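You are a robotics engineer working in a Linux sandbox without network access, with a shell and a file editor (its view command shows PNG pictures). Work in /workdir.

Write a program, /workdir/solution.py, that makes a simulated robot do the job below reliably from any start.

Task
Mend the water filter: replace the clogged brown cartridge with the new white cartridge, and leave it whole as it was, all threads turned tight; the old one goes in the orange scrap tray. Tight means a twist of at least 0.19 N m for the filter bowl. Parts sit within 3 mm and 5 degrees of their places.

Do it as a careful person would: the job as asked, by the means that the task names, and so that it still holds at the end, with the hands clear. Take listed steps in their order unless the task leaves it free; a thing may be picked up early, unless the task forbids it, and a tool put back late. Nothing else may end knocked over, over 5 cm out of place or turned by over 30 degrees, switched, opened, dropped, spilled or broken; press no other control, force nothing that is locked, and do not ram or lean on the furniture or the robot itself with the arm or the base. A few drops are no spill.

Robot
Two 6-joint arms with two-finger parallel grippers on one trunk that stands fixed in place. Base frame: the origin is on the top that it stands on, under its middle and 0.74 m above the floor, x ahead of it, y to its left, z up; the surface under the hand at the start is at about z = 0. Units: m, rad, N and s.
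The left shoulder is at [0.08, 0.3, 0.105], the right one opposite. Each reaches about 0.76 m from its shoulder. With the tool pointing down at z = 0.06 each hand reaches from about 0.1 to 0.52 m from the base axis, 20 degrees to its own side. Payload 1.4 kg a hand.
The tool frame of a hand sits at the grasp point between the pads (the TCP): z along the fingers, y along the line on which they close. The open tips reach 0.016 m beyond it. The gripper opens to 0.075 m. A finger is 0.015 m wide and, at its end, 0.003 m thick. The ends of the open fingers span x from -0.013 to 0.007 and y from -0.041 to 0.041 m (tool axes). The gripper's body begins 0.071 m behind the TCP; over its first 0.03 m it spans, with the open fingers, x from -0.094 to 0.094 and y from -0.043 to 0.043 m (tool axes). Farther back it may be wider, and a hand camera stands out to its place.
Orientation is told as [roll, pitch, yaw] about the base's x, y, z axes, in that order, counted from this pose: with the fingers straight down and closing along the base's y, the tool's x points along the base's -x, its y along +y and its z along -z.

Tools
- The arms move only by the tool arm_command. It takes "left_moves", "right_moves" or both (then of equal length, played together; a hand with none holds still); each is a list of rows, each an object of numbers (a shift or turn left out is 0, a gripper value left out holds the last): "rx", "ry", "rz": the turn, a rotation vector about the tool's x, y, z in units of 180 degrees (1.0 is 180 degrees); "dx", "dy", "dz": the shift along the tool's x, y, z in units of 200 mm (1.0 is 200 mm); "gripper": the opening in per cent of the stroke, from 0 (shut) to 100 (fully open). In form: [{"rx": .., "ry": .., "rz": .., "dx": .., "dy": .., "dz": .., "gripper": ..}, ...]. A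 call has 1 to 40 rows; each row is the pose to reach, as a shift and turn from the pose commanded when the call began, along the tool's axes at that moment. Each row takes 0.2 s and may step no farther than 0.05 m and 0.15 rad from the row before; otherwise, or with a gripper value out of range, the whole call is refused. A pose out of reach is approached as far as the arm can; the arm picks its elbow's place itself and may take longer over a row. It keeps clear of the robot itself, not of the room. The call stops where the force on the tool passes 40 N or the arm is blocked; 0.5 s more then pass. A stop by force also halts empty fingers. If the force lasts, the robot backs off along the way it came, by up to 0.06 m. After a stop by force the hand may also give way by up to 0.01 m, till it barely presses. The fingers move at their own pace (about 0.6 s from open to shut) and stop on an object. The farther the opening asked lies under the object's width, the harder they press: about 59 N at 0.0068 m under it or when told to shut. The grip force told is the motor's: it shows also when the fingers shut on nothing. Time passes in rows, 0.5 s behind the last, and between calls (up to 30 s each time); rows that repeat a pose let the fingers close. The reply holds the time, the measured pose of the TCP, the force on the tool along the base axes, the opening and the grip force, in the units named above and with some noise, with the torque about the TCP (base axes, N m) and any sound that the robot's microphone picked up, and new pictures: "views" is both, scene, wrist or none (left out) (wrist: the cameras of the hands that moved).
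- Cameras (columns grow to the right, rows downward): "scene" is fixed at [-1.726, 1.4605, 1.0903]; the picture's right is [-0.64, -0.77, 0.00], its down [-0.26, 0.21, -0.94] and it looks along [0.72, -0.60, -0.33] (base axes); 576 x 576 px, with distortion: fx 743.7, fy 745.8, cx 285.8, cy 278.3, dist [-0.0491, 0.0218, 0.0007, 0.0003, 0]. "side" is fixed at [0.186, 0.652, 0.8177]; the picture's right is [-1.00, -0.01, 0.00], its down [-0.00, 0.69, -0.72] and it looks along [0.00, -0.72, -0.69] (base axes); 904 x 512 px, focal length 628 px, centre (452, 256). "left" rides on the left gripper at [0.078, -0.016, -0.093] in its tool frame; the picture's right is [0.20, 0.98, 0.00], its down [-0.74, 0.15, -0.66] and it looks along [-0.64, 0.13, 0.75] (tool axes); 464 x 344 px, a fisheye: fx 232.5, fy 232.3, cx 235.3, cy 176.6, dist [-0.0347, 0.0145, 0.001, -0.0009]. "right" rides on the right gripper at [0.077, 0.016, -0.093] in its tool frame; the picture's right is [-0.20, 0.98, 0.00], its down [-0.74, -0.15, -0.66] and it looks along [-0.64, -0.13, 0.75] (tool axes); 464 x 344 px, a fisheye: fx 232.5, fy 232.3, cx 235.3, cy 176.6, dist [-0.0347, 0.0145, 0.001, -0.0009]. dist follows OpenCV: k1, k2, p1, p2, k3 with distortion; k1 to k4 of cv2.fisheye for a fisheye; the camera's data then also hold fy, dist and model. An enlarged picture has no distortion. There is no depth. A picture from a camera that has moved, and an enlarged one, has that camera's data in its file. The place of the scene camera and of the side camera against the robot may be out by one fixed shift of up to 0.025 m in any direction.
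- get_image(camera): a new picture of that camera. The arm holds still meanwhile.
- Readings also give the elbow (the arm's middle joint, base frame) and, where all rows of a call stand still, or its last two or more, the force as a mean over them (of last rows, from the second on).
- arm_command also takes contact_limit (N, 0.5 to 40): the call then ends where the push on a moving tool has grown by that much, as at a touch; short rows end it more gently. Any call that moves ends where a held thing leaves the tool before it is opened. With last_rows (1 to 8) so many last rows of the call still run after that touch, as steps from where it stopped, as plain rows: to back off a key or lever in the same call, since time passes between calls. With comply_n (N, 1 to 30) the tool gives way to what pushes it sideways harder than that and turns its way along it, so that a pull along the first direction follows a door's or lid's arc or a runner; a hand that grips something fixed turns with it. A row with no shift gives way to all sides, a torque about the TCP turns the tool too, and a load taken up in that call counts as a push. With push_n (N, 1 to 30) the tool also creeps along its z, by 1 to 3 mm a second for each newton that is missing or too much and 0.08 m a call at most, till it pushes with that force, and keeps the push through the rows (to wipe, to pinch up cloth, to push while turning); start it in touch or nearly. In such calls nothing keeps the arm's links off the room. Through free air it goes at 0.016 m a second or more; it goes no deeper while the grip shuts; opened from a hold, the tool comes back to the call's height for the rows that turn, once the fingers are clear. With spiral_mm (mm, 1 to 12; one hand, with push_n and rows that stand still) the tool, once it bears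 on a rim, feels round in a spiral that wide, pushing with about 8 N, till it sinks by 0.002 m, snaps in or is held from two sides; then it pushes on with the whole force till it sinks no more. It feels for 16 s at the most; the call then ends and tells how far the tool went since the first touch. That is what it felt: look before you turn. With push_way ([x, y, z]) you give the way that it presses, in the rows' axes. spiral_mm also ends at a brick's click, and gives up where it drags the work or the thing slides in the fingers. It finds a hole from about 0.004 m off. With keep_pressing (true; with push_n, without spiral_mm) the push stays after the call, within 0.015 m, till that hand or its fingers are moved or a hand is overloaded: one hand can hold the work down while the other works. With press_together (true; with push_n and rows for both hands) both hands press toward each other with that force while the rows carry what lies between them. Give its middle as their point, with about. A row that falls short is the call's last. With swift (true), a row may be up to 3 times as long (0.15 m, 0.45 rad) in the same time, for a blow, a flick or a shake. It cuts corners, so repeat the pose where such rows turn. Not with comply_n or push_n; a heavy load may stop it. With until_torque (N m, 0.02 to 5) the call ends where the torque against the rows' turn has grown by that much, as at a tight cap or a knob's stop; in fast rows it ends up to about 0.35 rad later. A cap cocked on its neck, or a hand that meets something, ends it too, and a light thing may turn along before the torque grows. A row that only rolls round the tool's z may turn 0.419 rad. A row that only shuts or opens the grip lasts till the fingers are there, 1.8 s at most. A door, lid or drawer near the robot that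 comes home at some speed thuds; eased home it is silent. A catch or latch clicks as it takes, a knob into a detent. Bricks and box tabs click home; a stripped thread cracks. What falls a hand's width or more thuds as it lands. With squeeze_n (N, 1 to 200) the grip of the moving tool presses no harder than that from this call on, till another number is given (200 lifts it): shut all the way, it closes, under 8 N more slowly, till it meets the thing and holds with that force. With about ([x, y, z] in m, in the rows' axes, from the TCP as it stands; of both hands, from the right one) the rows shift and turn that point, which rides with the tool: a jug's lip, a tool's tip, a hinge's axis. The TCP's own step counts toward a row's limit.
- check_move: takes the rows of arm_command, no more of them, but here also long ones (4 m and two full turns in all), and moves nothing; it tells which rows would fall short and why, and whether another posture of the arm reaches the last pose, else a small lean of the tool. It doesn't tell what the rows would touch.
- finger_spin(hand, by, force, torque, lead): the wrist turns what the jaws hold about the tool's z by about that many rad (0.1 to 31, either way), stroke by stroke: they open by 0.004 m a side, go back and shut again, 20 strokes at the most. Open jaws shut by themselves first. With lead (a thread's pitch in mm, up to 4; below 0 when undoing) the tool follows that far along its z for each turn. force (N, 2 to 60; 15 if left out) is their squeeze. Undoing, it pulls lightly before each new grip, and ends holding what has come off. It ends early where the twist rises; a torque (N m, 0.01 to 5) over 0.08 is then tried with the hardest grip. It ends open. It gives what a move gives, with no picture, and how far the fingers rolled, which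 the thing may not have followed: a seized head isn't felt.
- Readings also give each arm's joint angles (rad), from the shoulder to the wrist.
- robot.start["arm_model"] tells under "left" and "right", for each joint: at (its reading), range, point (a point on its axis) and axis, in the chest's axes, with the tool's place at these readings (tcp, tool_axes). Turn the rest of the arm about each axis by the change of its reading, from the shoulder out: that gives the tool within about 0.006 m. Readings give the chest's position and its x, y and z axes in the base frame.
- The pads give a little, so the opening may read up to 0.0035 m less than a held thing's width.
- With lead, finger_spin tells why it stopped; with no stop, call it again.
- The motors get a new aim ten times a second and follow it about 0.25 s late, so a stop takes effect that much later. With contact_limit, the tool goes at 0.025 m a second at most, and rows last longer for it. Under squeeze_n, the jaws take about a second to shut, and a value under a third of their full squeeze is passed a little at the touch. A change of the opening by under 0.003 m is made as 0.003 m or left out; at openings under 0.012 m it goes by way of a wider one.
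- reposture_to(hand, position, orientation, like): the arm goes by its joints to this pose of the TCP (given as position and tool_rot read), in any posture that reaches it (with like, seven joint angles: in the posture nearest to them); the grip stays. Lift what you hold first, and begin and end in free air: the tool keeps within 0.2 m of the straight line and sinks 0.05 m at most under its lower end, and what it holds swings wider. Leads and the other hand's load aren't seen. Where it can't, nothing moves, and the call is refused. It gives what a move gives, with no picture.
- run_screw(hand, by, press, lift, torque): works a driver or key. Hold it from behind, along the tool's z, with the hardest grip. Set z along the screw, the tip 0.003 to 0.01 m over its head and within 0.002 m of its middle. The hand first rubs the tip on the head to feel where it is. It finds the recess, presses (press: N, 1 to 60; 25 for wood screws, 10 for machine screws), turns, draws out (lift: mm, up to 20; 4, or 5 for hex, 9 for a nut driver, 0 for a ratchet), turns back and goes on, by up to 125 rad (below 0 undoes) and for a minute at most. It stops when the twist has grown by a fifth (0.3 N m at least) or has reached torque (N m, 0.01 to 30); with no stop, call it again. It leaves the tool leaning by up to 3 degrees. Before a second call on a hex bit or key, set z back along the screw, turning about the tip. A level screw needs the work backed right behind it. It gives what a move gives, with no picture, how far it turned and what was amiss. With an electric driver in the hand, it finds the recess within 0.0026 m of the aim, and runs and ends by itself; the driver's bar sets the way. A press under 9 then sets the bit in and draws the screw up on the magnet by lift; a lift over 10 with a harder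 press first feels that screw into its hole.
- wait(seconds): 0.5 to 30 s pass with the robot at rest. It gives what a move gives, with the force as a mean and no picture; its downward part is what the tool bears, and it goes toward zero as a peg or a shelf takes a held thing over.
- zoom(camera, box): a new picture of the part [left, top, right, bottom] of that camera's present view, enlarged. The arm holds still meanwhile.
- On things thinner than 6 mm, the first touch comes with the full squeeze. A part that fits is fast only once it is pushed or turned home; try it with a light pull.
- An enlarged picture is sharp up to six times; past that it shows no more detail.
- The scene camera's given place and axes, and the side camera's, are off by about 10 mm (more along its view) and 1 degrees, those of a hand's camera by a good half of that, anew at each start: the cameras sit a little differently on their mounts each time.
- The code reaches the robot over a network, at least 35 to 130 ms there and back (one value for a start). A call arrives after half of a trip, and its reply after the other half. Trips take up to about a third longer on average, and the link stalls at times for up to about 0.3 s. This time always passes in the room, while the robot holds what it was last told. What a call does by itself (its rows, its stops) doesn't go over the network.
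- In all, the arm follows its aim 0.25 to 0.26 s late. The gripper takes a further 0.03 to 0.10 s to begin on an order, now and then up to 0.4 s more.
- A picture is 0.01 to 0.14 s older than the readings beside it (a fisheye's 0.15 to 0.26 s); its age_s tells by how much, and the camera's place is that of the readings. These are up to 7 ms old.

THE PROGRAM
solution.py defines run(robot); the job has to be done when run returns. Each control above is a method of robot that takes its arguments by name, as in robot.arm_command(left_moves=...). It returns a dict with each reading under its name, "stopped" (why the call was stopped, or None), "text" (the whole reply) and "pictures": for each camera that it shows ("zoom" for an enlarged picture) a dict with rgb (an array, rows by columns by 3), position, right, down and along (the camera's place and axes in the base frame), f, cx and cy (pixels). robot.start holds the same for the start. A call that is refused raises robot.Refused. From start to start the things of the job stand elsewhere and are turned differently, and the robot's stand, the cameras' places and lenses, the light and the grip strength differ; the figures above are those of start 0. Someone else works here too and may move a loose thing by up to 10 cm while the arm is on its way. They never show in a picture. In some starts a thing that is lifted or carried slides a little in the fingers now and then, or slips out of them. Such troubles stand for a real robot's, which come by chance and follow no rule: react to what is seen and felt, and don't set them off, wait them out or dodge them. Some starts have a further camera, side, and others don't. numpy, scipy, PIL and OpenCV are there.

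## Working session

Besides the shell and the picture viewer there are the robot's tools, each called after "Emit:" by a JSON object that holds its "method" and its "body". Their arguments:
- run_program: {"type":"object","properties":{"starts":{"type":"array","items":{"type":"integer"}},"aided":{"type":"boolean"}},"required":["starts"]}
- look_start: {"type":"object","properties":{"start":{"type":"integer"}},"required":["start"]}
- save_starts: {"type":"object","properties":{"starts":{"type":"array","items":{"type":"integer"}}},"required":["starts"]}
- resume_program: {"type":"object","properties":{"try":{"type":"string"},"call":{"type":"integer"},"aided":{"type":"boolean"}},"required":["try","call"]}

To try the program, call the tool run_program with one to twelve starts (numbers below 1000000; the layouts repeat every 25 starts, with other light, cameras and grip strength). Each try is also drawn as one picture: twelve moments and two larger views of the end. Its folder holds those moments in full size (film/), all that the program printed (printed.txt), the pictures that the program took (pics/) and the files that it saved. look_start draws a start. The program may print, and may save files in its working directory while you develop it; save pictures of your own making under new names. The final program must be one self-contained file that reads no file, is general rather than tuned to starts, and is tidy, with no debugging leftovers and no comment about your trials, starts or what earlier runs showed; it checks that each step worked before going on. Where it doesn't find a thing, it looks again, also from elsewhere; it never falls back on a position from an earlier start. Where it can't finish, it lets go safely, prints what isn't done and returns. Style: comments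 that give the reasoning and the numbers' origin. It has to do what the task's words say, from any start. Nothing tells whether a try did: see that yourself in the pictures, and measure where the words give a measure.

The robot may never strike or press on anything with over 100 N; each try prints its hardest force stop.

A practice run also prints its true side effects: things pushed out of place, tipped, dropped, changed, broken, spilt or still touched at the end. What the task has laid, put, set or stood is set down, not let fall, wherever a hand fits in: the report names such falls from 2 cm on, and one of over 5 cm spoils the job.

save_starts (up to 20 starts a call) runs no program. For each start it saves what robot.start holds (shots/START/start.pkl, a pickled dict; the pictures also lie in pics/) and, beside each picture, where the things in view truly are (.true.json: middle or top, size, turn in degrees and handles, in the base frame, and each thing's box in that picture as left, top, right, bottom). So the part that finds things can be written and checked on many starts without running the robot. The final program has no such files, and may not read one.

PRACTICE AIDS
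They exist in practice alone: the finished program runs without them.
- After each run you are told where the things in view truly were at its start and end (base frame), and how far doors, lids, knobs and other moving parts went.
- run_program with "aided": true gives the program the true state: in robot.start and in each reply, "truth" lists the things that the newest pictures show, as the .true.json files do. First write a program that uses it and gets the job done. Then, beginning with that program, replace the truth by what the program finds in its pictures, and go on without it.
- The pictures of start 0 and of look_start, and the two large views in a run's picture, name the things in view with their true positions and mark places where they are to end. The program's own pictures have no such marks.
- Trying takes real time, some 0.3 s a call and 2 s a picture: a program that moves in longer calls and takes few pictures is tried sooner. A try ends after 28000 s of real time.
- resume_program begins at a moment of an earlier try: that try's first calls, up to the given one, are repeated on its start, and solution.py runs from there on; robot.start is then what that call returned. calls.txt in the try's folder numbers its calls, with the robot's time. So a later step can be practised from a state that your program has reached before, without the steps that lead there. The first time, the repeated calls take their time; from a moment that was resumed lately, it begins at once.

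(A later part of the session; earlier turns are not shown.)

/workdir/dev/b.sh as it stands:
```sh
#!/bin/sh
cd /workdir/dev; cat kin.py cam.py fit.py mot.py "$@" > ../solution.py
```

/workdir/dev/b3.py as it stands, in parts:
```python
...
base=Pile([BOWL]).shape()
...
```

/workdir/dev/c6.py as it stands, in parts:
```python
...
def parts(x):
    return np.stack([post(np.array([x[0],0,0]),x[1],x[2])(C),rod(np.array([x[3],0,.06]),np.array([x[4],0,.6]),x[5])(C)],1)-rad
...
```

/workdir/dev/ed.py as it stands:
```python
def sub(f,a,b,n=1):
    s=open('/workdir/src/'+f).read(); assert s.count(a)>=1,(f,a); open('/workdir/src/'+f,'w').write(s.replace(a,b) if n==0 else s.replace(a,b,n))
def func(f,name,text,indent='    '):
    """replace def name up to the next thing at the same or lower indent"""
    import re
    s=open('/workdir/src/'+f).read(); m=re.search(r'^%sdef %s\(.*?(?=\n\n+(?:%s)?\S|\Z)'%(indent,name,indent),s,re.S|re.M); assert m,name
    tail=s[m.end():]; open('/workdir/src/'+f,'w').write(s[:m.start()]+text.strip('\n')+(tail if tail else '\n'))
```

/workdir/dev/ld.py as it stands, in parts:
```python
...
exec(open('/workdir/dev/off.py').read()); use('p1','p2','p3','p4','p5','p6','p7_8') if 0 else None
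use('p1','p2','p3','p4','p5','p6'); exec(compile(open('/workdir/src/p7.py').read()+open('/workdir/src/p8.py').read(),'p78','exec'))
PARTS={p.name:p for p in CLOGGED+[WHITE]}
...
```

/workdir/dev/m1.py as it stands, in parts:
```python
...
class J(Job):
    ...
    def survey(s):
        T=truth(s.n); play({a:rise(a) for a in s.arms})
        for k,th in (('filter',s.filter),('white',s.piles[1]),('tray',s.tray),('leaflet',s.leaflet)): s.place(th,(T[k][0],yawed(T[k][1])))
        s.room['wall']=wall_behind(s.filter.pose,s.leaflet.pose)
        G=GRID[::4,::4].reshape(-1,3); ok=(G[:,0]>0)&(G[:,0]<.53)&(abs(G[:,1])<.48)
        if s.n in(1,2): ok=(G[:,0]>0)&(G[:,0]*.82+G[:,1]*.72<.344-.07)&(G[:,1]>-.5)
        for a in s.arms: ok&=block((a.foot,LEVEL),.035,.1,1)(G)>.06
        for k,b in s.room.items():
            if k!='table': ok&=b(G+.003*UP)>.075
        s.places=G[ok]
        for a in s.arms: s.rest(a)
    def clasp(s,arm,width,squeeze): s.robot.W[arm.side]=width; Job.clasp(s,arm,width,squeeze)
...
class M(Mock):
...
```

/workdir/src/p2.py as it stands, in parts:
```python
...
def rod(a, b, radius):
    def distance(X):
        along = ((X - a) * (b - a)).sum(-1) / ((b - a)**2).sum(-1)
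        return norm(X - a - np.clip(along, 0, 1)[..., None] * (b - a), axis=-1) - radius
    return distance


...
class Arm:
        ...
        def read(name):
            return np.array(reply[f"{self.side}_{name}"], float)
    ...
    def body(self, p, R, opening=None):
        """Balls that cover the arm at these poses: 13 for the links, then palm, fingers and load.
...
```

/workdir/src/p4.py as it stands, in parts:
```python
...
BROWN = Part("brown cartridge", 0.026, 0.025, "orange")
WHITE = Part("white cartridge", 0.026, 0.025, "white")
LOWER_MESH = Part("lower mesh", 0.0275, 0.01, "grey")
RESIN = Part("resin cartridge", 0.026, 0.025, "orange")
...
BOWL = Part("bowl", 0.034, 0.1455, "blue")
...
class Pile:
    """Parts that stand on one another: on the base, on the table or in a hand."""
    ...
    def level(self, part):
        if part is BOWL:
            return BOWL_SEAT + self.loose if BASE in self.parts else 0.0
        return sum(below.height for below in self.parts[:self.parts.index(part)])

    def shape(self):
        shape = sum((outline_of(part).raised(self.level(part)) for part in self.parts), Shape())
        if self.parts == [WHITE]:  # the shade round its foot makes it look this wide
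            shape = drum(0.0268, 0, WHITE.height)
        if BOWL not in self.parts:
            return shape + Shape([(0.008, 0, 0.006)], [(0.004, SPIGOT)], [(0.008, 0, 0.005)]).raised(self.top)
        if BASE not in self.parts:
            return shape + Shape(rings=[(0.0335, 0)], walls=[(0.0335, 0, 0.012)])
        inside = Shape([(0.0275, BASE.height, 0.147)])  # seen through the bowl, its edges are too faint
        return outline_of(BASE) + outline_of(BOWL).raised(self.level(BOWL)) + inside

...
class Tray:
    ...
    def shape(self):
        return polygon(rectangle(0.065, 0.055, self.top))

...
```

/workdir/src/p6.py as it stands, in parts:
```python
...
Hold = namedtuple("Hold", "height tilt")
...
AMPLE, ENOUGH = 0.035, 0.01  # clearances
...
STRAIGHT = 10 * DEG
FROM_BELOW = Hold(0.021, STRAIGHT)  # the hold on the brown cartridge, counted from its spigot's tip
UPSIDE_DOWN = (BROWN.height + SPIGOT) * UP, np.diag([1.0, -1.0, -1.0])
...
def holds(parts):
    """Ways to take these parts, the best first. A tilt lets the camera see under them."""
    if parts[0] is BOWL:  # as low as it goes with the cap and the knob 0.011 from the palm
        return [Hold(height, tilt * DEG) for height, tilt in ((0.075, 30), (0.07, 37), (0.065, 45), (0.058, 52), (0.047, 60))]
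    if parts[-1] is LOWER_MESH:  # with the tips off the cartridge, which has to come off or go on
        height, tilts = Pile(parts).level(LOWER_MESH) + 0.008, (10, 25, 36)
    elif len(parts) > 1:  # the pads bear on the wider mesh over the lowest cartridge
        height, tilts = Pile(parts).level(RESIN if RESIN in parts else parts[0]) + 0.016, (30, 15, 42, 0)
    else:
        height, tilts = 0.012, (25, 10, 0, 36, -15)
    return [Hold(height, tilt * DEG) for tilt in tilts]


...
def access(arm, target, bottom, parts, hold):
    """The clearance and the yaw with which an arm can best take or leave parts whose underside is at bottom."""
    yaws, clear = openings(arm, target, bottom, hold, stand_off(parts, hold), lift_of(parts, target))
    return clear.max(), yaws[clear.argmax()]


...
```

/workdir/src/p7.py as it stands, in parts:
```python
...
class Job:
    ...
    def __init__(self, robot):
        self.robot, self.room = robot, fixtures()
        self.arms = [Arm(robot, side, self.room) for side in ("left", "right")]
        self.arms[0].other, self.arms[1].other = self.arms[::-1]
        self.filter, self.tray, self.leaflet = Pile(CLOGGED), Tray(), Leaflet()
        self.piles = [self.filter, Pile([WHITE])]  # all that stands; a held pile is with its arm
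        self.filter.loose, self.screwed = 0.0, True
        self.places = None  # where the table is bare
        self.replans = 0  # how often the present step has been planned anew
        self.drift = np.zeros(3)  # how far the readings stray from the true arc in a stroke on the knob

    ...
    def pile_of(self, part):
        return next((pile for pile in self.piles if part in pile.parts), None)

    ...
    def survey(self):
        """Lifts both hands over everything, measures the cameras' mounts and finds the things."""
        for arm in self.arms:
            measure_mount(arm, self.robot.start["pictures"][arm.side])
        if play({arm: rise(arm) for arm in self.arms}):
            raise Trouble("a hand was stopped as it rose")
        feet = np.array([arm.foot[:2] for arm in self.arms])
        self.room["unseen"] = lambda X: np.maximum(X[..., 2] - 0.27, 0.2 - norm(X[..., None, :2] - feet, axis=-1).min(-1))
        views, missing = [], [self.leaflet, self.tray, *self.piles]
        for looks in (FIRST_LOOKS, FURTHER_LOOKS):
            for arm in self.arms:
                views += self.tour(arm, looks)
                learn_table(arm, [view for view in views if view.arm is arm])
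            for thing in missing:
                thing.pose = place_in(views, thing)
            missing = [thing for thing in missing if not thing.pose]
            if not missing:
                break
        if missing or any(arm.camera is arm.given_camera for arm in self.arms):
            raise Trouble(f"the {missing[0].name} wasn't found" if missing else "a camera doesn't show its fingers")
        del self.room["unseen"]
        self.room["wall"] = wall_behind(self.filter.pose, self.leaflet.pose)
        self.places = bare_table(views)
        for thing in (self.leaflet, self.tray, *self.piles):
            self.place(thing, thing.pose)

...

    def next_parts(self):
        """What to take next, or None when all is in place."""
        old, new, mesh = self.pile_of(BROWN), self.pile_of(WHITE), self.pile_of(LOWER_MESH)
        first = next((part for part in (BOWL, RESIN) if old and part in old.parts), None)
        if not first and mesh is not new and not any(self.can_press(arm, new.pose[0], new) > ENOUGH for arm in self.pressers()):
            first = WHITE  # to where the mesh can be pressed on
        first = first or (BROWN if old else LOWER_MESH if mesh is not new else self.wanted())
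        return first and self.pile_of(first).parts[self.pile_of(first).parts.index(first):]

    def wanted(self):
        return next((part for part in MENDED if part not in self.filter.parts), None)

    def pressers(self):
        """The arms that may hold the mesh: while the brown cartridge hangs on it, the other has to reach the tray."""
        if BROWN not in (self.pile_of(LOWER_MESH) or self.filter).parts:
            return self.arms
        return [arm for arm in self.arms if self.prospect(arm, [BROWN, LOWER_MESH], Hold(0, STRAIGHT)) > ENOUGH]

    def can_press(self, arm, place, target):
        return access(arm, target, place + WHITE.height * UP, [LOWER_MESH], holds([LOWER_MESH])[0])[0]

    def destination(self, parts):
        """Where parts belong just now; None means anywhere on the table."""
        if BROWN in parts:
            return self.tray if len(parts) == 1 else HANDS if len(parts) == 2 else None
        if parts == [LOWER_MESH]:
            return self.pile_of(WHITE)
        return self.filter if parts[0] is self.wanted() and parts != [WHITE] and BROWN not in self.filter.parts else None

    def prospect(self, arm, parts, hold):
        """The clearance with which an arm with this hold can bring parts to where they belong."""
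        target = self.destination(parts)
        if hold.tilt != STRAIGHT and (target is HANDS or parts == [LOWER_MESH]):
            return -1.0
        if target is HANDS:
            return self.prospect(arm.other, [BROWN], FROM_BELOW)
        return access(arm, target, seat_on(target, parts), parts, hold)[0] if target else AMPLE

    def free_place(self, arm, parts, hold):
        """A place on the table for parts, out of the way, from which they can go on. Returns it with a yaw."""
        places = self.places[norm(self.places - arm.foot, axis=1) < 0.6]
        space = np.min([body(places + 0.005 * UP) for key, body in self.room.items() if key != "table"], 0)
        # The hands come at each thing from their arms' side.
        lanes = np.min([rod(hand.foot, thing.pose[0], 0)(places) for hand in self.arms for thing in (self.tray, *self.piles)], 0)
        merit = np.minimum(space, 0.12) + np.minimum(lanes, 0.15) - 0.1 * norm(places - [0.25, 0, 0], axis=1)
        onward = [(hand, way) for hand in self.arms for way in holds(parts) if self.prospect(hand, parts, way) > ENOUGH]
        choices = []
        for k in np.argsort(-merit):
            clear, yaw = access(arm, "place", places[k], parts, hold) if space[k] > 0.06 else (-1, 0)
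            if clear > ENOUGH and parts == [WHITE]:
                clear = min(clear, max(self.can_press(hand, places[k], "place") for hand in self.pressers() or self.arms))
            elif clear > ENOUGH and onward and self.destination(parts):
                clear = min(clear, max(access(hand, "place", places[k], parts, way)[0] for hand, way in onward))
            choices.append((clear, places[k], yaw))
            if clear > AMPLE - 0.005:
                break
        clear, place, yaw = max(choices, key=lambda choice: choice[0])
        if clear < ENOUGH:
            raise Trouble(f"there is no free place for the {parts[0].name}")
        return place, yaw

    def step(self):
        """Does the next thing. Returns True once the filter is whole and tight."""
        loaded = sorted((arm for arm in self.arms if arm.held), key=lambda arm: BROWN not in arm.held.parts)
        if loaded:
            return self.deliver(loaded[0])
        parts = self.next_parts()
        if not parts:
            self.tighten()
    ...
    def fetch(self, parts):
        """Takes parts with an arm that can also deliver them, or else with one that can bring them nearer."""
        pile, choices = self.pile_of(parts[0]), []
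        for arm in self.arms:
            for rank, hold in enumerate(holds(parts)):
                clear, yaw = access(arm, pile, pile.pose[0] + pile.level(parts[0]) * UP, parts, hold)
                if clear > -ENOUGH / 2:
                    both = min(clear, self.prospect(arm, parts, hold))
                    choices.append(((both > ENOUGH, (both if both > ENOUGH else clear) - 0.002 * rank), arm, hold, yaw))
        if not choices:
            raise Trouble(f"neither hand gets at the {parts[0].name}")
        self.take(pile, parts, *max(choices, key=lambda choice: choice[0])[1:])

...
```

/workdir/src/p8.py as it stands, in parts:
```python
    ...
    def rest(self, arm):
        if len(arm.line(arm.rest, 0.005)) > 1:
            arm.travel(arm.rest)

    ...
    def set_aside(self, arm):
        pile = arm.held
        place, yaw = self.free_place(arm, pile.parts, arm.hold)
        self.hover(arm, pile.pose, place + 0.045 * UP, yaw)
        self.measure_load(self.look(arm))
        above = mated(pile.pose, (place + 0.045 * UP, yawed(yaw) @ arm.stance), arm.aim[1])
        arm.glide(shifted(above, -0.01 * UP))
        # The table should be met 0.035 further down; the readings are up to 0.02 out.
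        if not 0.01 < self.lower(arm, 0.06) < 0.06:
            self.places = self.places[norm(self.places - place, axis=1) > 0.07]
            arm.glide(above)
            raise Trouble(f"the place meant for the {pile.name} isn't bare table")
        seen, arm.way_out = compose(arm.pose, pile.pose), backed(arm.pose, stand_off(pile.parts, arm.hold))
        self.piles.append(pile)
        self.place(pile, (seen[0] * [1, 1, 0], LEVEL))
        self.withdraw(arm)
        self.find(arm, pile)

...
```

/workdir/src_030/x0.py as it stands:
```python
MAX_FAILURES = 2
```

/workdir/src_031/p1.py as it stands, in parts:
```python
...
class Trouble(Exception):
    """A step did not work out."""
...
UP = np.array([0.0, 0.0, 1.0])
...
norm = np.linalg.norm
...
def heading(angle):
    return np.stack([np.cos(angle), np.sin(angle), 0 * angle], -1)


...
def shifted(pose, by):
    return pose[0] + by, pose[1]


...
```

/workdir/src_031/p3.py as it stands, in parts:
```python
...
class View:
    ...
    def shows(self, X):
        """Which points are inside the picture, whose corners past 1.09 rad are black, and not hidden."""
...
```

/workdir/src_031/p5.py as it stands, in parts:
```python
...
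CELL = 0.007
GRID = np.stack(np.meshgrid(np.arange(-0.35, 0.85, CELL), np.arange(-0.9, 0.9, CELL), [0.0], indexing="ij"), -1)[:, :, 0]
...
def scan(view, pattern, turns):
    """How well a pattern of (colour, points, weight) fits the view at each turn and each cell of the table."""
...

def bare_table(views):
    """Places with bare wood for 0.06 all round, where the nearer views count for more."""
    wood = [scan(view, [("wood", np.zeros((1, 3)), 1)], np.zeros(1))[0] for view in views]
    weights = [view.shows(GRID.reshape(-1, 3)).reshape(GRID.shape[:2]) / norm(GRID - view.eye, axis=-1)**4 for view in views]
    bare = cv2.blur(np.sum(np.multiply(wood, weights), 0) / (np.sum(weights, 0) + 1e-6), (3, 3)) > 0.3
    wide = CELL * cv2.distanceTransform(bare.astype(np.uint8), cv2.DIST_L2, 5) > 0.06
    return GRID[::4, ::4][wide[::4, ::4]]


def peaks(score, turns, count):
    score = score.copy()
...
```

```bash
cd /workdir && cat > /tmp/e.py <<'EOF'
exec(open('/workdir/dev/ed.py').read())
func('p5.py','bare_table','''
def bare_table(views):
    """Places on the table as (x, y, how far bare wood reaches round them). The nearer views count for more."""
    wood = [scan(view, [("wood", np.zeros((1, 3)), 1)], np.zeros(1))[0] for view in views]
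    weights = [view.shows(GRID.reshape(-1, 3)).reshape(GRID.shape[:2]) / norm(GRID - view.eye, axis=-1)**4
               for view in views]
    bare = cv2.blur(np.sum(np.multiply(wood, weights), 0) / (np.sum(weights, 0) + 1e-6), (3, 3)) > 0.3
    widths = CELL * cv2.distanceTransform(bare.astype(np.uint8), cv2.DIST_L2, 5)
    return (GRID + widths[..., None] * UP)[::4, ::4].reshape(-1, 3)
''','')
func('p7.py','free_place','''
    def free_place(self, arm, parts, hold):
        """A place on the table for parts, out of the way, from which they can go on. Returns it with a yaw."""
        places = self.places * [1, 1, 0]
        bodies = [body for key, body in self.room.items() if key != "table"] + [hand.base for hand in self.arms]
        space = np.min([self.places[:, 2]] + [body(places + 0.005 * UP) for body in bodies], 0)
        # The hands come at each thing from their arms' side.
        lanes = [rod(hand.foot, thing.pose[0], 0)(places) for hand in self.arms for thing in (self.tray, *self.piles)]
        merit = 2 * space.clip(0, 0.08) + np.min(lanes, 0).clip(0, 0.15) - 0.1 * norm(places - [0.25, 0, 0], axis=1)
        merit += space.clip(0.08, 0.12)
        usable = (space > Pile(parts).reach + 0.022) & (norm(places - arm.foot, axis=1) < 0.6)
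        if parts == [WHITE]:  # it stays there to have the mesh pressed on
            onward = [(hand, WHITE.height, [LOWER_MESH], holds([LOWER_MESH])[0]) for hand in self.pressers() or self.arms]
        else:
            onward = [(hand, 0, parts, way) for hand in self.arms for way in holds(parts)
                      if self.destination(parts) and self.prospect(hand, parts, way) > ENOUGH]
        choices = [(-1, None, None)]
        for place in places[usable][np.argsort(-merit[usable])]:
            clear, yaw = access(arm, "place", place, parts, hold)
            if onward and clear > max(choices)[0]:
                clear = min(clear, max(access(hand, "place", place + z * UP, *how)[0] for hand, z, *how in onward))
            if clear > max(choices)[0]:
                choices.append((clear, place, yaw))
            if clear > AMPLE - 0.005:
                break
        clear, place, yaw = choices[-1]
        if clear < ENOUGH / 2:
            raise Trouble(f"there is no free place for the {parts[0].name}")
        return place, yaw
''')
sub('p8.py','self.places = self.places[norm(self.places - place, axis=1) > 0.07]','self.places = self.places[norm((self.places - place)[:, :2], axis=1) > 0.07]')
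s=open('/workdir/dev/m1.py').read()
a=s.index("        G=GRID[::4,::4]"); b=s.index("        for a in s.arms: s.rest(a)")
s=s[:a]+'''        G=GRID[::4,::4].reshape(-1,3); w=np.min([G[:,0]+.06,.59-G[:,0],.54-abs(G[:,1])],0)
        if s.n%25 in(1,2): w=np.min([G[:,0]+.06,(.344-G[:,0]*.82-G[:,1]*.72),G[:,1]+.56],0)
        for a in s.arms: w=np.minimum(w,a.base(G)-.005)
        for k,b in s.room.items():
            if k!='table': w=np.minimum(w,b(G+.003*UP)-.012)
        s.places=G+w[:,None]*UP
        if s.n>=25:
            g=np.random.default_rng(s.n)
            for th in (s.filter,s.piles[1],s.tray,s.leaflet): s.place(th,shifted(th.pose,g.normal(0,.008,3)*[1,1,0]))
            th=(s.piles[1],s.tray)[g.integers(2)]; p0=th.pose
            for _ in range(200):
                p=shifted(p0,heading(np.array(g.uniform(0,6.3)))*g.uniform(.03,.1))
                if min([b(p[0]+.005*UP) for k,b in s.room.items() if k is not th and k!='table']+[a.base(p[0]) for a in s.arms])>th.reach+.03 and p[0][0]>0: s.place(th,p); s.log.append('moved %s(%.2f,%.2f)'%(th.name[:5],*p[0][:2])); break
'''+s[b:]
s=s.replace("m=M(n);","m=M(n%25);")
open('/workdir/dev/m1.py','w').write(s)
EOF
python3 /tmp/e.py; cat > dev/all.sh <<'EOF'
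cd /workdir; ./b.sh p1.py p2.py p3.py p4.py p5.py p6.py p7.py p8.py; a=${1:-0}; (python3 dev/m1.py $(seq $a $((a+12))) > /tmp/a.txt 2>&1 &  python3 dev/m1.py $(seq $((a+13)) $((a+24))) > /tmp/b.txt 2>&1; wait); cat /tmp/a.txt /tmp/b.txt | sed 's/ take//g; s/aside//g' | cut -c1-320
EOF
sh dev/all.sh | cut -c1-200
```

```text
0 OK 510 240 13 l bowl t52; (0.29,0.05); l resin t30; (0.41,0.16); r white t0; (0.15,0.08); r brown t10; (0.15,-0.00); l brown t10; r white t10; l resin t30; l bowl t52; l tight -90
1 OK 415 211 9 r bowl t37; (0.52,-0.42); r resin t30; (0.57,-0.28); r brown t10; r white t10; r resin t30; r bowl t45; r tight -90
2 OK 420 211 8 r bowl t37; (0.52,-0.20); r resin t30; (0.24,-0.17); r brown t10; r white t25; r resin t30; r bowl t37; r tight -90
3 OK 534 290 12 r bowl t60; (0.46,-0.12); r resin t42; (0.41,-0.31); l brown t10; (0.27,0.05); r lower t10; l white t25; r resin t42; r bowl t52; r tight -45
4 OK 487 274 5 r bowl t45; (0.46,-0.20); r resin t30; (0.29,-0.40); l brown t10; l white t10; r resin t30; r bowl t45; r tight -45
5 OK 493 276 30 r bowl t45; (0.27,-0.31); r resin t30; (0.43,-0.34); l brown t10; l white t25; r resin t30; r bowl t45; r tight -45
6 OK 450 211 7 l bowl t37; (0.27,0.25); l resin t30; (0.35,0.39); l brown t10; r white t36; l resin t30; l bowl t37; l tight -90
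7 OK 527 292 10 l bowl t37; (0.27,0.22); l resin t30; (0.43,0.22); r white t10; (0.18,0.11); l brown t10; r white t25; l resin t30; l bowl t37; l tight -45
8 OK 483 272 6 r bowl t45; (0.46,-0.14); r resin t30; (0.41,-0.37); l brown t10; l white t10; r resin t30; r bowl t45; r tight -45
9 OK 485 275 11 r bowl t60; (0.41,-0.03); r resin t42; (0.43,-0.20); l brown t10; l white t10; r resin t42; r bowl t52; r tight -45
10 OK 492 274 14 r bowl t45; (0.38,-0.31); r resin t30; (0.49,-0.42); l brown t10; l white t10; r resin t30; r bowl t45; r tight -45
11 OK 511 285 8 r bowl t45; (0.27,-0.28); r resin t30; (0.43,-0.31); l white t25; (0.24,0.39); l brown t10; l white t10; r resin t30; r bowl t45; r tight -45
12 OK 502 274 8 r bowl t45; (0.38,-0.31); r resin t30; (0.49,-0.42); l brown t10; r white t36; r resin t30; r bowl t45; r tight -45
13 OK 472 223 11 l bowl t37; (0.32,0.36); l resin t30; (0.46,0.42); r white t0; (0.13,-0.12); l brown t10; l white t10; l resin t30; l bowl t37; l tight -90
14 OK 512 241 15 l bowl t52; (0.27,0.14); l resin t30; (0.43,0.19); r white t25; (0.15,0.02); r brown t10; (0.10,0.11); l brown t10; r white t10; l resin t30; l bowl t52; l tight -90
15 OK 483 274 8 r bowl t45; (0.38,-0.14); r resin t30; (0.38,-0.31); l brown t10; l white t10; r resin t30; r bowl t45; r tight -45
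16 OK 500 285 7 l bowl t37; (0.27,0.14); l resin t30; (0.41,0.22); l white t36; (0.35,0.39); l brown t10; l white t25; l resin t30; l bowl t37; l tight -45
17 OK 538 291 24 l bowl t37; (0.29,0.30); l resin t30; (0.46,0.30); r white t0; (0.15,0.11); l brown t10; r white t10; l resin t30; l bowl t37; l tight -45
18 OK 492 222 45 l bowl t37; (0.24,0.42); l resin t30; (0.41,0.44); r white t0; (0.15,-0.12); l brown t10; r white t10; l resin t30; l bowl t37; l tight -90
19 OK 542 289 30 r bowl t60; (0.35,-0.28); r resin t42; (0.35,-0.45); l brown t10; (0.15,0.05); r lower t10; l white t25; r resin t42; r bowl t52; r tight -45
20 OK 490 274 11 r bowl t60; (0.46,-0.12); r resin t42; (0.41,-0.31); l brown t10; l white t10; r resin t42; r bowl t52; r tight -45
21 OK 509 287 7 r bowl t45; (0.38,-0.12); r resin t30; (0.41,-0.28); l white t25; (0.21,0.39); l brown t10; l white t10; r resin t30; r bowl t45; r tight -45
22 OK 489 274 13 r bowl t60; (0.38,-0.20); r resin t42; (0.38,-0.37); l brown t10; l white t10; r resin t42; r bowl t52; r tight -45
23 OK 497 275 8 r bowl t45; (0.46,-0.23); r resin t30; (0.38,-0.40); l brown t10; r white t25; r resin t30; r bowl t45; r tight -45
24 OK 481 273 6 r bowl t45; (0.41,-0.12); r resin t30; (0.38,-0.31); l brown t10; l white t10; r resin t30; r bowl t45; r tight -45
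```

```bash
cd /workdir && sh dev/all.sh 25 | cut -c1-230
```

```text
25 OK 514 243 13 moved white(0.15,-0.33); l bowl t52; (0.29,0.05); l resin t30; (0.41,0.16); r white t-15; (0.10,0.11); r brown t10; (0.18,-0.00); l brown t10; r white t25; l resin t30; l bowl t52; l tight -90
26 OK 413 209 9 moved white(0.19,-0.14); r bowl t37; (0.52,-0.45); r resin t30; (0.57,-0.28); r brown t10; r white t10; r resin t30; r bowl t45; r tight -90
27 OK 417 212 13 moved white(0.33,-0.02); r bowl t37; (0.57,-0.26); r resin t30; (0.24,-0.17); r brown t10; r white t10; r resin t30; r bowl t37; r tight -90
28 OK 516 285 12 moved scrap(0.31,-0.06); r bowl t60; (0.46,-0.14); r resin t42; (0.38,-0.34); l white t36; (0.18,0.47); l brown t10; l white t10; r resin t42; r bowl t52; r tight -45
29 OK 487 273 5 moved scrap(0.32,-0.21); r bowl t45; (0.27,-0.40); r resin t30; (0.46,-0.34); l brown t10; l white t10; r resin t30; r bowl t45; r tight -45
30 OK 449 212 30 moved scrap(0.13,-0.09); r bowl t45; (0.27,-0.31); r resin t30; (0.43,-0.34); l brown t10; l white t25; r resin t30; r bowl t45; r tight -90
31 OK 496 285 8 moved white(0.04,-0.13); l bowl t37; (0.27,0.25); l resin t30; (0.35,0.39); l white t25; (0.32,-0.00); l brown t10; l white t10; l resin t30; l bowl t37; l tight -45
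32 OK 511 289 10 moved scrap(0.20,-0.39); l bowl t37; (0.27,0.22); l resin t30; (0.43,0.22); r white t10; (0.18,0.11); l brown t10; l white t10; l resin t30; l bowl t37; l tight -45
33 OK 484 273 5 moved white(0.13,-0.10); r bowl t45; (0.46,-0.14); r resin t30; (0.41,-0.37); l brown t10; l white t10; r resin t30; r bowl t45; r tight -45
34 OK 510 285 11 moved white(0.01,0.11); r bowl t60; (0.41,-0.03); r resin t42; (0.43,-0.20); l white t25; (0.18,0.44); l brown t10; l white t10; r resin t42; r bowl t52; r tight -45
35 OK 490 273 14 moved scrap(0.22,-0.23); r bowl t45; (0.41,-0.31); r resin t30; (0.49,-0.42); l brown t10; l white t10; r resin t30; r bowl t45; r tight -45
36 OK 486 274 7 moved white(0.05,0.10); r bowl t45; (0.27,-0.28); r resin t30; (0.43,-0.31); l brown t10; l white t25; r resin t30; r bowl t45; r tight -45
37 OK 456 214 9 moved scrap(0.29,-0.10); r bowl t45; (0.38,-0.31); r resin t30; (0.49,-0.42); l brown t10; l white t36; r resin t30; r bowl t45; r tight -90
38 OK 451 210 9 moved white(0.04,-0.12); l bowl t37; (0.32,0.36); l resin t30; (0.46,0.42); l brown t10; r white t25; l resin t30; l bowl t37; l tight -90
39 OK 557 304 11 moved white(0.23,-0.32); l bowl t52; (0.27,0.14); l resin t30; (0.43,0.19); r white t25; (0.15,0.02); r brown t10; (0.10,0.11); l brown t10; r white t10; l resin t30; l bowl t52; l tight -45
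40 OK 485 274 8 moved white(0.04,0.11); r bowl t45; (0.38,-0.14); r resin t30; (0.38,-0.31); l brown t10; l white t25; r resin t30; r bowl t45; r tight -45
41 OK 486 275 6 moved white(0.04,-0.11); l bowl t37; (0.27,0.14); l resin t30; (0.41,0.22); l brown t10; r white t25; l resin t30; l bowl t37; l tight -45
42 OK 544 290 26 moved scrap(0.32,-0.43); l bowl t37; (0.29,0.30); l resin t30; (0.46,0.30); r white t0; (0.15,0.11); l brown t10; r white t10; l resin t30; l bowl t37; l tight -45
43 OK 515 286 36 moved white(0.03,-0.13); l bowl t37; (0.24,0.42); l resin t30; (0.41,0.44); l white t25; (0.21,0.19); l brown t10; l white t10; l resin t30; l bowl t37; l tight -45
44 OK 499 274 24 moved white(0.11,0.07); r bowl t60; (0.35,-0.28); r resin t42; (0.35,-0.45); l brown t10; l white t10; r resin t42; r bowl t52; r tight -45
45 OK 495 272 10 moved white(0.13,0.04); r bowl t60; (0.46,-0.12); r resin t42; (0.41,-0.31); l brown t10; r white t36; r resin t42; r bowl t52; r tight -45
46 OK 509 286 8 moved scrap(0.22,-0.11); r bowl t45; (0.41,-0.12); r resin t30; (0.38,-0.31); l white t25; (0.21,0.39); l brown t10; l white t10; r resin t30; r bowl t45; r tight -45
47 OK 503 273 14 moved scrap(0.20,-0.18); r bowl t60; (0.46,-0.17); r resin t42; (0.43,-0.34); l brown t10; r white t36; r resin t42; r bowl t52; r tight -45
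48 OK 491 275 8 moved white(0.08,-0.13); r bowl t45; (0.46,-0.23); r resin t30; (0.38,-0.40); l brown t10; l white t25; r resin t30; r bowl t45; r tight -45
49 OK 440 212 8 moved white(0.15,-0.06); r bowl t45; (0.41,-0.12); r resin t30; (0.38,-0.31); l brown t10; l white t10; r resin t30; r bowl t45; r tight -90
```

```bash
cd /workdir && cat > /tmp/e.py <<'EOF'
exec(open('/workdir/dev/ed.py').read())
func('p7.py','next_parts','''
    def next_parts(self):
        """What to take next, or None when all is in place."""
        old, new, mesh = self.pile_of(BROWN), self.pile_of(WHITE), self.pile_of(LOWER_MESH)
        first = next((part for part in (BOWL, RESIN) if old and part in old.parts), None)
        if not first and mesh is not new:
            room = max(self.prospect(arm, [LOWER_MESH], PRESS) for arm in self.pressers())
            first = WHITE if room < self.room_to_press else None  # to where the mesh can be pressed on
        first = first or (BROWN if old else LOWER_MESH if mesh is not new else self.wanted())
        return first and self.pile_of(first).parts[self.pile_of(first).parts.index(first):]
''')
func('p7.py','pressers','''
    def pressers(self):
        """The arms that had best press the mesh on: they get at it, and the other can scrap what hangs on it."""
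        pile = self.pile_of(LOWER_MESH)
        parts = [part for part in pile.parts if part in (BROWN, LOWER_MESH)]
        able = [arm for arm in self.arms if BROWN not in parts or self.prospect(arm.other, [BROWN], FROM_BELOW) > ENOUGH]
        near = [arm for arm in able if access(arm, pile, pile.foot_of(parts[0]), parts, holds(parts)[0])[0] > ENOUGH]
        return near or able or self.arms
''')
s=open('/workdir/src/p7.py').read(); a=s.index('    def can_press'); b=s.index('    def destination'); open('/workdir/src/p7.py','w').write(s[:a]+s[b:])
sub('p7.py','''            return self.prospect(arm.other, [BROWN], FROM_BELOW)
''','''            return min(self.prospect(arm.other, [BROWN], FROM_BELOW), self.prospect(arm, [LOWER_MESH], PRESS))
''')
sub('p7.py','holds([LOWER_MESH])[0]) for hand in self.pressers() or self.arms]','PRESS) for hand in self.pressers()]')
sub('p7.py','pile.pose[0] + pile.level(parts[0]) * UP','pile.foot_of(parts[0])')
sub('p7.py','''        self.replans = 0''','''        self.room_to_press = 1.8 * ENOUGH  # with less, the white cartridge is moved into the open first
        self.replans = 0''')
sub('p8.py','''        self.piles.append(pile)
        self.place(pile, (seen[0]''','''        self.piles.append(pile)
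        self.room_to_press *= 0.5 if pile.parts == [WHITE] else 1  # it won't get much better than this
        self.place(pile, (seen[0]''')
sub('p6.py','''FROM_BELOW =''','''PRESS = Hold(0.008, STRAIGHT)  # the hold on the mesh, with the tips just off the cartridge under it
FROM_BELOW =''')
sub('p6.py','''    if parts[-1] is LOWER_MESH:  # with the tips off the cartridge, which has to come off or go on
        height, tilts = Pile(parts).level(LOWER_MESH) + 0.008, (10, 25, 36)''','''    if parts[-1] is LOWER_MESH:
        height, tilts = Pile(parts).level(LOWER_MESH) + PRESS.height, (10, 25, 36)''')
sub('p4.py','''    def shape(self):
        shape = sum(''','''    def foot_of(self, part):
        return self.pose[0] + self.level(part) * UP

    def shape(self):
        shape = sum(''')
EOF
python3 /tmp/e.py; sh dev/all.sh | cut -c1-200
```

```text
0 OK 510 240 12 l bowl t52; (0.29,0.05); l resin t30; (0.41,0.16); r white t0; (0.15,0.08); r brown t10; (0.15,-0.00); l brown t10; r white t10; l resin t30; l bowl t52; l tight -90
1 OK 415 211 8 r bowl t37; (0.52,-0.42); r resin t30; (0.57,-0.28); r brown t10; r white t10; r resin t30; r bowl t45; r tight -90
2 OK 420 211 7 r bowl t37; (0.52,-0.20); r resin t30; (0.24,-0.17); r brown t10; r white t25; r resin t30; r bowl t37; r tight -90
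3 OK 515 285 11 r bowl t60; (0.46,-0.12); r resin t42; (0.41,-0.31); l white t25; (0.18,0.44); l brown t10; l white t10; r resin t42; r bowl t52; r tight -45
4 OK 487 274 5 r bowl t45; (0.46,-0.20); r resin t30; (0.29,-0.40); l brown t10; l white t10; r resin t30; r bowl t45; r tight -45
5 OK 517 286 29 r bowl t45; (0.27,-0.31); r resin t30; (0.43,-0.34); l white t25; (0.32,0.42); l brown t10; l white t10; r resin t30; r bowl t45; r tight -45
6 OK 450 211 6 l bowl t37; (0.27,0.25); l resin t30; (0.35,0.39); l brown t10; r white t36; l resin t30; l bowl t37; l tight -90
7 OK 527 292 9 l bowl t37; (0.27,0.22); l resin t30; (0.43,0.22); r white t10; (0.18,0.11); l brown t10; r white t25; l resin t30; l bowl t37; l tight -45
8 OK 483 272 6 r bowl t45; (0.46,-0.14); r resin t30; (0.41,-0.37); l brown t10; l white t10; r resin t30; r bowl t45; r tight -45
9 OK 485 275 10 r bowl t60; (0.41,-0.03); r resin t42; (0.43,-0.20); l brown t10; l white t10; r resin t42; r bowl t52; r tight -45
10 OK 492 274 13 r bowl t45; (0.38,-0.31); r resin t30; (0.49,-0.42); l brown t10; l white t10; r resin t30; r bowl t45; r tight -45
11 OK 511 285 8 r bowl t45; (0.27,-0.28); r resin t30; (0.43,-0.31); l white t25; (0.24,0.39); l brown t10; l white t10; r resin t30; r bowl t45; r tight -45
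12 OK 517 286 8 r bowl t45; (0.38,-0.31); r resin t30; (0.49,-0.42); r white t25; (0.32,0.14); l brown t10; l white t10; r resin t30; r bowl t45; r tight -45
13 OK 472 223 10 l bowl t37; (0.32,0.36); l resin t30; (0.46,0.42); r white t0; (0.13,-0.12); l brown t10; l white t10; l resin t30; l bowl t37; l tight -90
14 OK 512 241 14 l bowl t52; (0.27,0.14); l resin t30; (0.43,0.19); r white t25; (0.15,0.02); r brown t10; (0.10,0.11); l brown t10; r white t10; l resin t30; l bowl t52; l tight -90
15 OK 513 287 10 r bowl t45; (0.38,-0.14); r resin t30; (0.38,-0.31); l white t0; (0.21,0.42); l brown t10; l white t10; r resin t30; r bowl t45; r tight -45
16 OK 500 285 6 l bowl t37; (0.27,0.14); l resin t30; (0.41,0.22); l white t36; (0.35,0.39); l brown t10; l white t25; l resin t30; l bowl t37; l tight -45
17 OK 538 291 23 l bowl t37; (0.29,0.30); l resin t30; (0.46,0.30); r white t0; (0.15,0.11); l brown t10; r white t10; l resin t30; l bowl t37; l tight -45
18 OK 492 222 44 l bowl t37; (0.24,0.42); l resin t30; (0.41,0.44); r white t0; (0.15,-0.12); l brown t10; r white t10; l resin t30; l bowl t37; l tight -90
19 OK 520 286 25 r bowl t60; (0.35,-0.28); r resin t42; (0.35,-0.45); l white t36; (0.24,0.44); l brown t10; l white t10; r resin t42; r bowl t52; r tight -45
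20 OK 490 274 11 r bowl t60; (0.46,-0.12); r resin t42; (0.41,-0.31); l brown t10; l white t10; r resin t42; r bowl t52; r tight -45
21 OK 509 287 7 r bowl t45; (0.38,-0.12); r resin t30; (0.41,-0.28); l white t25; (0.21,0.39); l brown t10; l white t10; r resin t30; r bowl t45; r tight -45
22 OK 489 274 14 r bowl t60; (0.38,-0.20); r resin t42; (0.38,-0.37); l brown t10; l white t10; r resin t42; r bowl t52; r tight -45
23 OK 497 275 8 r bowl t45; (0.46,-0.23); r resin t30; (0.38,-0.40); l brown t10; r white t25; r resin t30; r bowl t45; r tight -45
24 OK 481 273 6 r bowl t45; (0.41,-0.12); r resin t30; (0.38,-0.31); l brown t10; l white t10; r resin t30; r bowl t45; r tight -45
```

```bash
cd /workdir && sh dev/all.sh 50 | cut -c1-230 | sed 's/ resin t[0-9]*/R/g; s/ bowl t[0-9]*/B/g'
```

```text
50 OK 550 303 12 moved white(0.22,-0.33); lB; (0.29,0.05); lR; (0.41,0.16); r white t10; (0.15,0.08); r brown t10; (0.15,-0.00); l brown t10; r white t10; lR; lB; l tight -45
51 OK 419 210 7 moved white(0.23,-0.20); rB; (0.57,-0.42); rR; (0.18,0.02); r brown t10; r white t10; rR; rB; r tight -90
52 OK 437 220 7 moved white(0.44,-0.06); rB; (0.52,-0.20); rR; (0.24,-0.17); r white t25; (0.32,-0.00); r brown t10; r white t10; rR; rB; r tight -90
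53 OK 525 284 12 moved white(0.04,0.10); rB; (0.46,-0.12); rR; (0.41,-0.31); r white t0; (0.13,0.05); l brown t10; r white t36; rR; rB; r tight -45
54 OK 489 275 5 moved scrap(0.31,-0.17); rB; (0.46,-0.26); rR; (0.32,-0.42); l brown t10; l white t10; rR; rB; r tight -45
55 OK 514 287 24 moved white(0.00,0.10); rB; (0.27,-0.31); rR; (0.43,-0.34); l white t25; (0.32,0.42); l brown t10; l white t10; rR; rB; r tight -45
56 OK 470 272 6 moved scrap(0.24,-0.22); lB; (0.27,0.25); lR; (0.35,0.39); l brown t10; l white t10; lR; lB; l tight -45
57 OK 524 292 8 moved scrap(0.21,-0.28); lB; (0.27,0.22); lR; (0.43,0.22); r white t10; (0.18,0.11); l brown t10; r white t25; lR; lB; l tight -45
58 OK 482 272 6 moved scrap(0.33,-0.24); rB; (0.46,-0.12); rR; (0.46,-0.40); l brown t10; l white t25; rR; rB; r tight -45
59 OK 486 274 14 moved scrap(0.21,-0.00); rB; (0.41,-0.09); rR; (0.38,-0.28); l brown t10; l white t10; rR; rB; r tight -45
60 OK 502 273 14 moved white(0.06,-0.10); rB; (0.38,-0.31); rR; (0.49,-0.42); l brown t10; r white t25; rR; rB; r tight -45
61 OK 510 285 7 moved scrap(0.16,-0.09); rB; (0.27,-0.28); rR; (0.43,-0.31); l white t25; (0.24,0.39); l brown t10; l white t10; rR; rB; r tight -45
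62 OK 512 286 6 moved white(0.04,-0.10); rB; (0.29,-0.34); rR; (0.46,-0.28); l white t0; (0.24,0.36); l brown t10; l white t10; rR; rB; r tight -45
63 OK 487 272 7 moved white(0.09,-0.11); lB; (0.32,0.36); lR; (0.46,0.42); l brown t10; r white t10; lR; lB; l tight -45
64 OK 555 303 11 moved scrap(0.17,-0.49); lB; (0.27,0.14); lR; (0.43,0.19); r white t25; (0.15,0.02); r brown t10; (0.10,0.11); l brown t10; r white t10; lR; lB; l tight -45
65 OK 484 275 7 moved scrap(0.22,-0.18); rB; (0.43,-0.12); rR; (0.38,-0.31); l brown t10; l white t10; rR; rB; r tight -45
66 OK 528 292 9 lB; (0.27,0.14); lR; (0.41,0.22); r white t0; (0.10,0.11); l brown t10; r white t25; lR; lB; l tight -45
67 OK 535 292 20 moved scrap(0.35,-0.45); lB; (0.29,0.30); lR; (0.46,0.30); r white t10; (0.18,0.11); l brown t10; r white t25; lR; lB; l tight -45
68 OK 487 223 42 moved white(0.05,-0.11); lB; (0.24,0.42); lR; (0.41,0.44); r white t25; (0.15,-0.12); l brown t10; r white t10; lR; lB; l tight -90
69 OK 526 288 26 moved white(0.10,0.05); rB; (0.35,-0.28); rR; (0.35,-0.45); l white t25; (0.24,0.44); l brown t10; l white t10; rR; rB; r tight -45
70 OK 489 274 10 moved scrap(0.27,-0.07); rB; (0.46,-0.14); rR; (0.38,-0.34); l brown t10; l white t10; rR; rB; r tight -45
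71 OK 508 286 6 moved white(0.05,0.09); rB; (0.38,-0.12); rR; (0.41,-0.28); l white t25; (0.21,0.39); l brown t10; l white t10; rR; rB; r tight -45
72 OK 498 273 14 moved white(0.18,0.07); rB; (0.38,-0.17); rR; (0.38,-0.34); l brown t10; r white t36; rR; rB; r tight -45
73 OK 485 273 7 moved white(0.13,-0.02); rB; (0.46,-0.23); rR; (0.38,-0.40); l brown t10; l white t10; rR; rB; r tight -45
74 OK 481 273 5 moved white(0.23,-0.05); rB; (0.41,-0.12); rR; (0.38,-0.31); l brown t10; l white t10; rR; rB; r tight -45
```

```bash
cd /workdir && ls && ./d.sh x0.py && wc -l src/p*.py solution.py && cat d.sh b.sh && cat src/x0.py && ls resume.txt 2>/dev/null
```

```text
b.sh
d.sh
dev
pics
resume.txt
runs
shots
solution.py
src
src_030
src_031
start0
summ.py
   170 src/p1.py
   289 src/p2.py
   205 src/p3.py
   152 src/p4.py
   113 src/p5.py
    98 src/p6.py
   243 src/p7.py
   393 src/p8.py
  1756 solution.py
  3419 total
#!/bin/sh
cd /workdir; ./b.sh p1.py p2.py p3.py p4.py p5.py p6.py p7.py p8.py dev0.py "$@"; python3 -c "import solution"
#!/bin/sh
cd /workdir/src; cat "$@" > ../solution.py
MAX_FAILURES = 3
resume.txt
```

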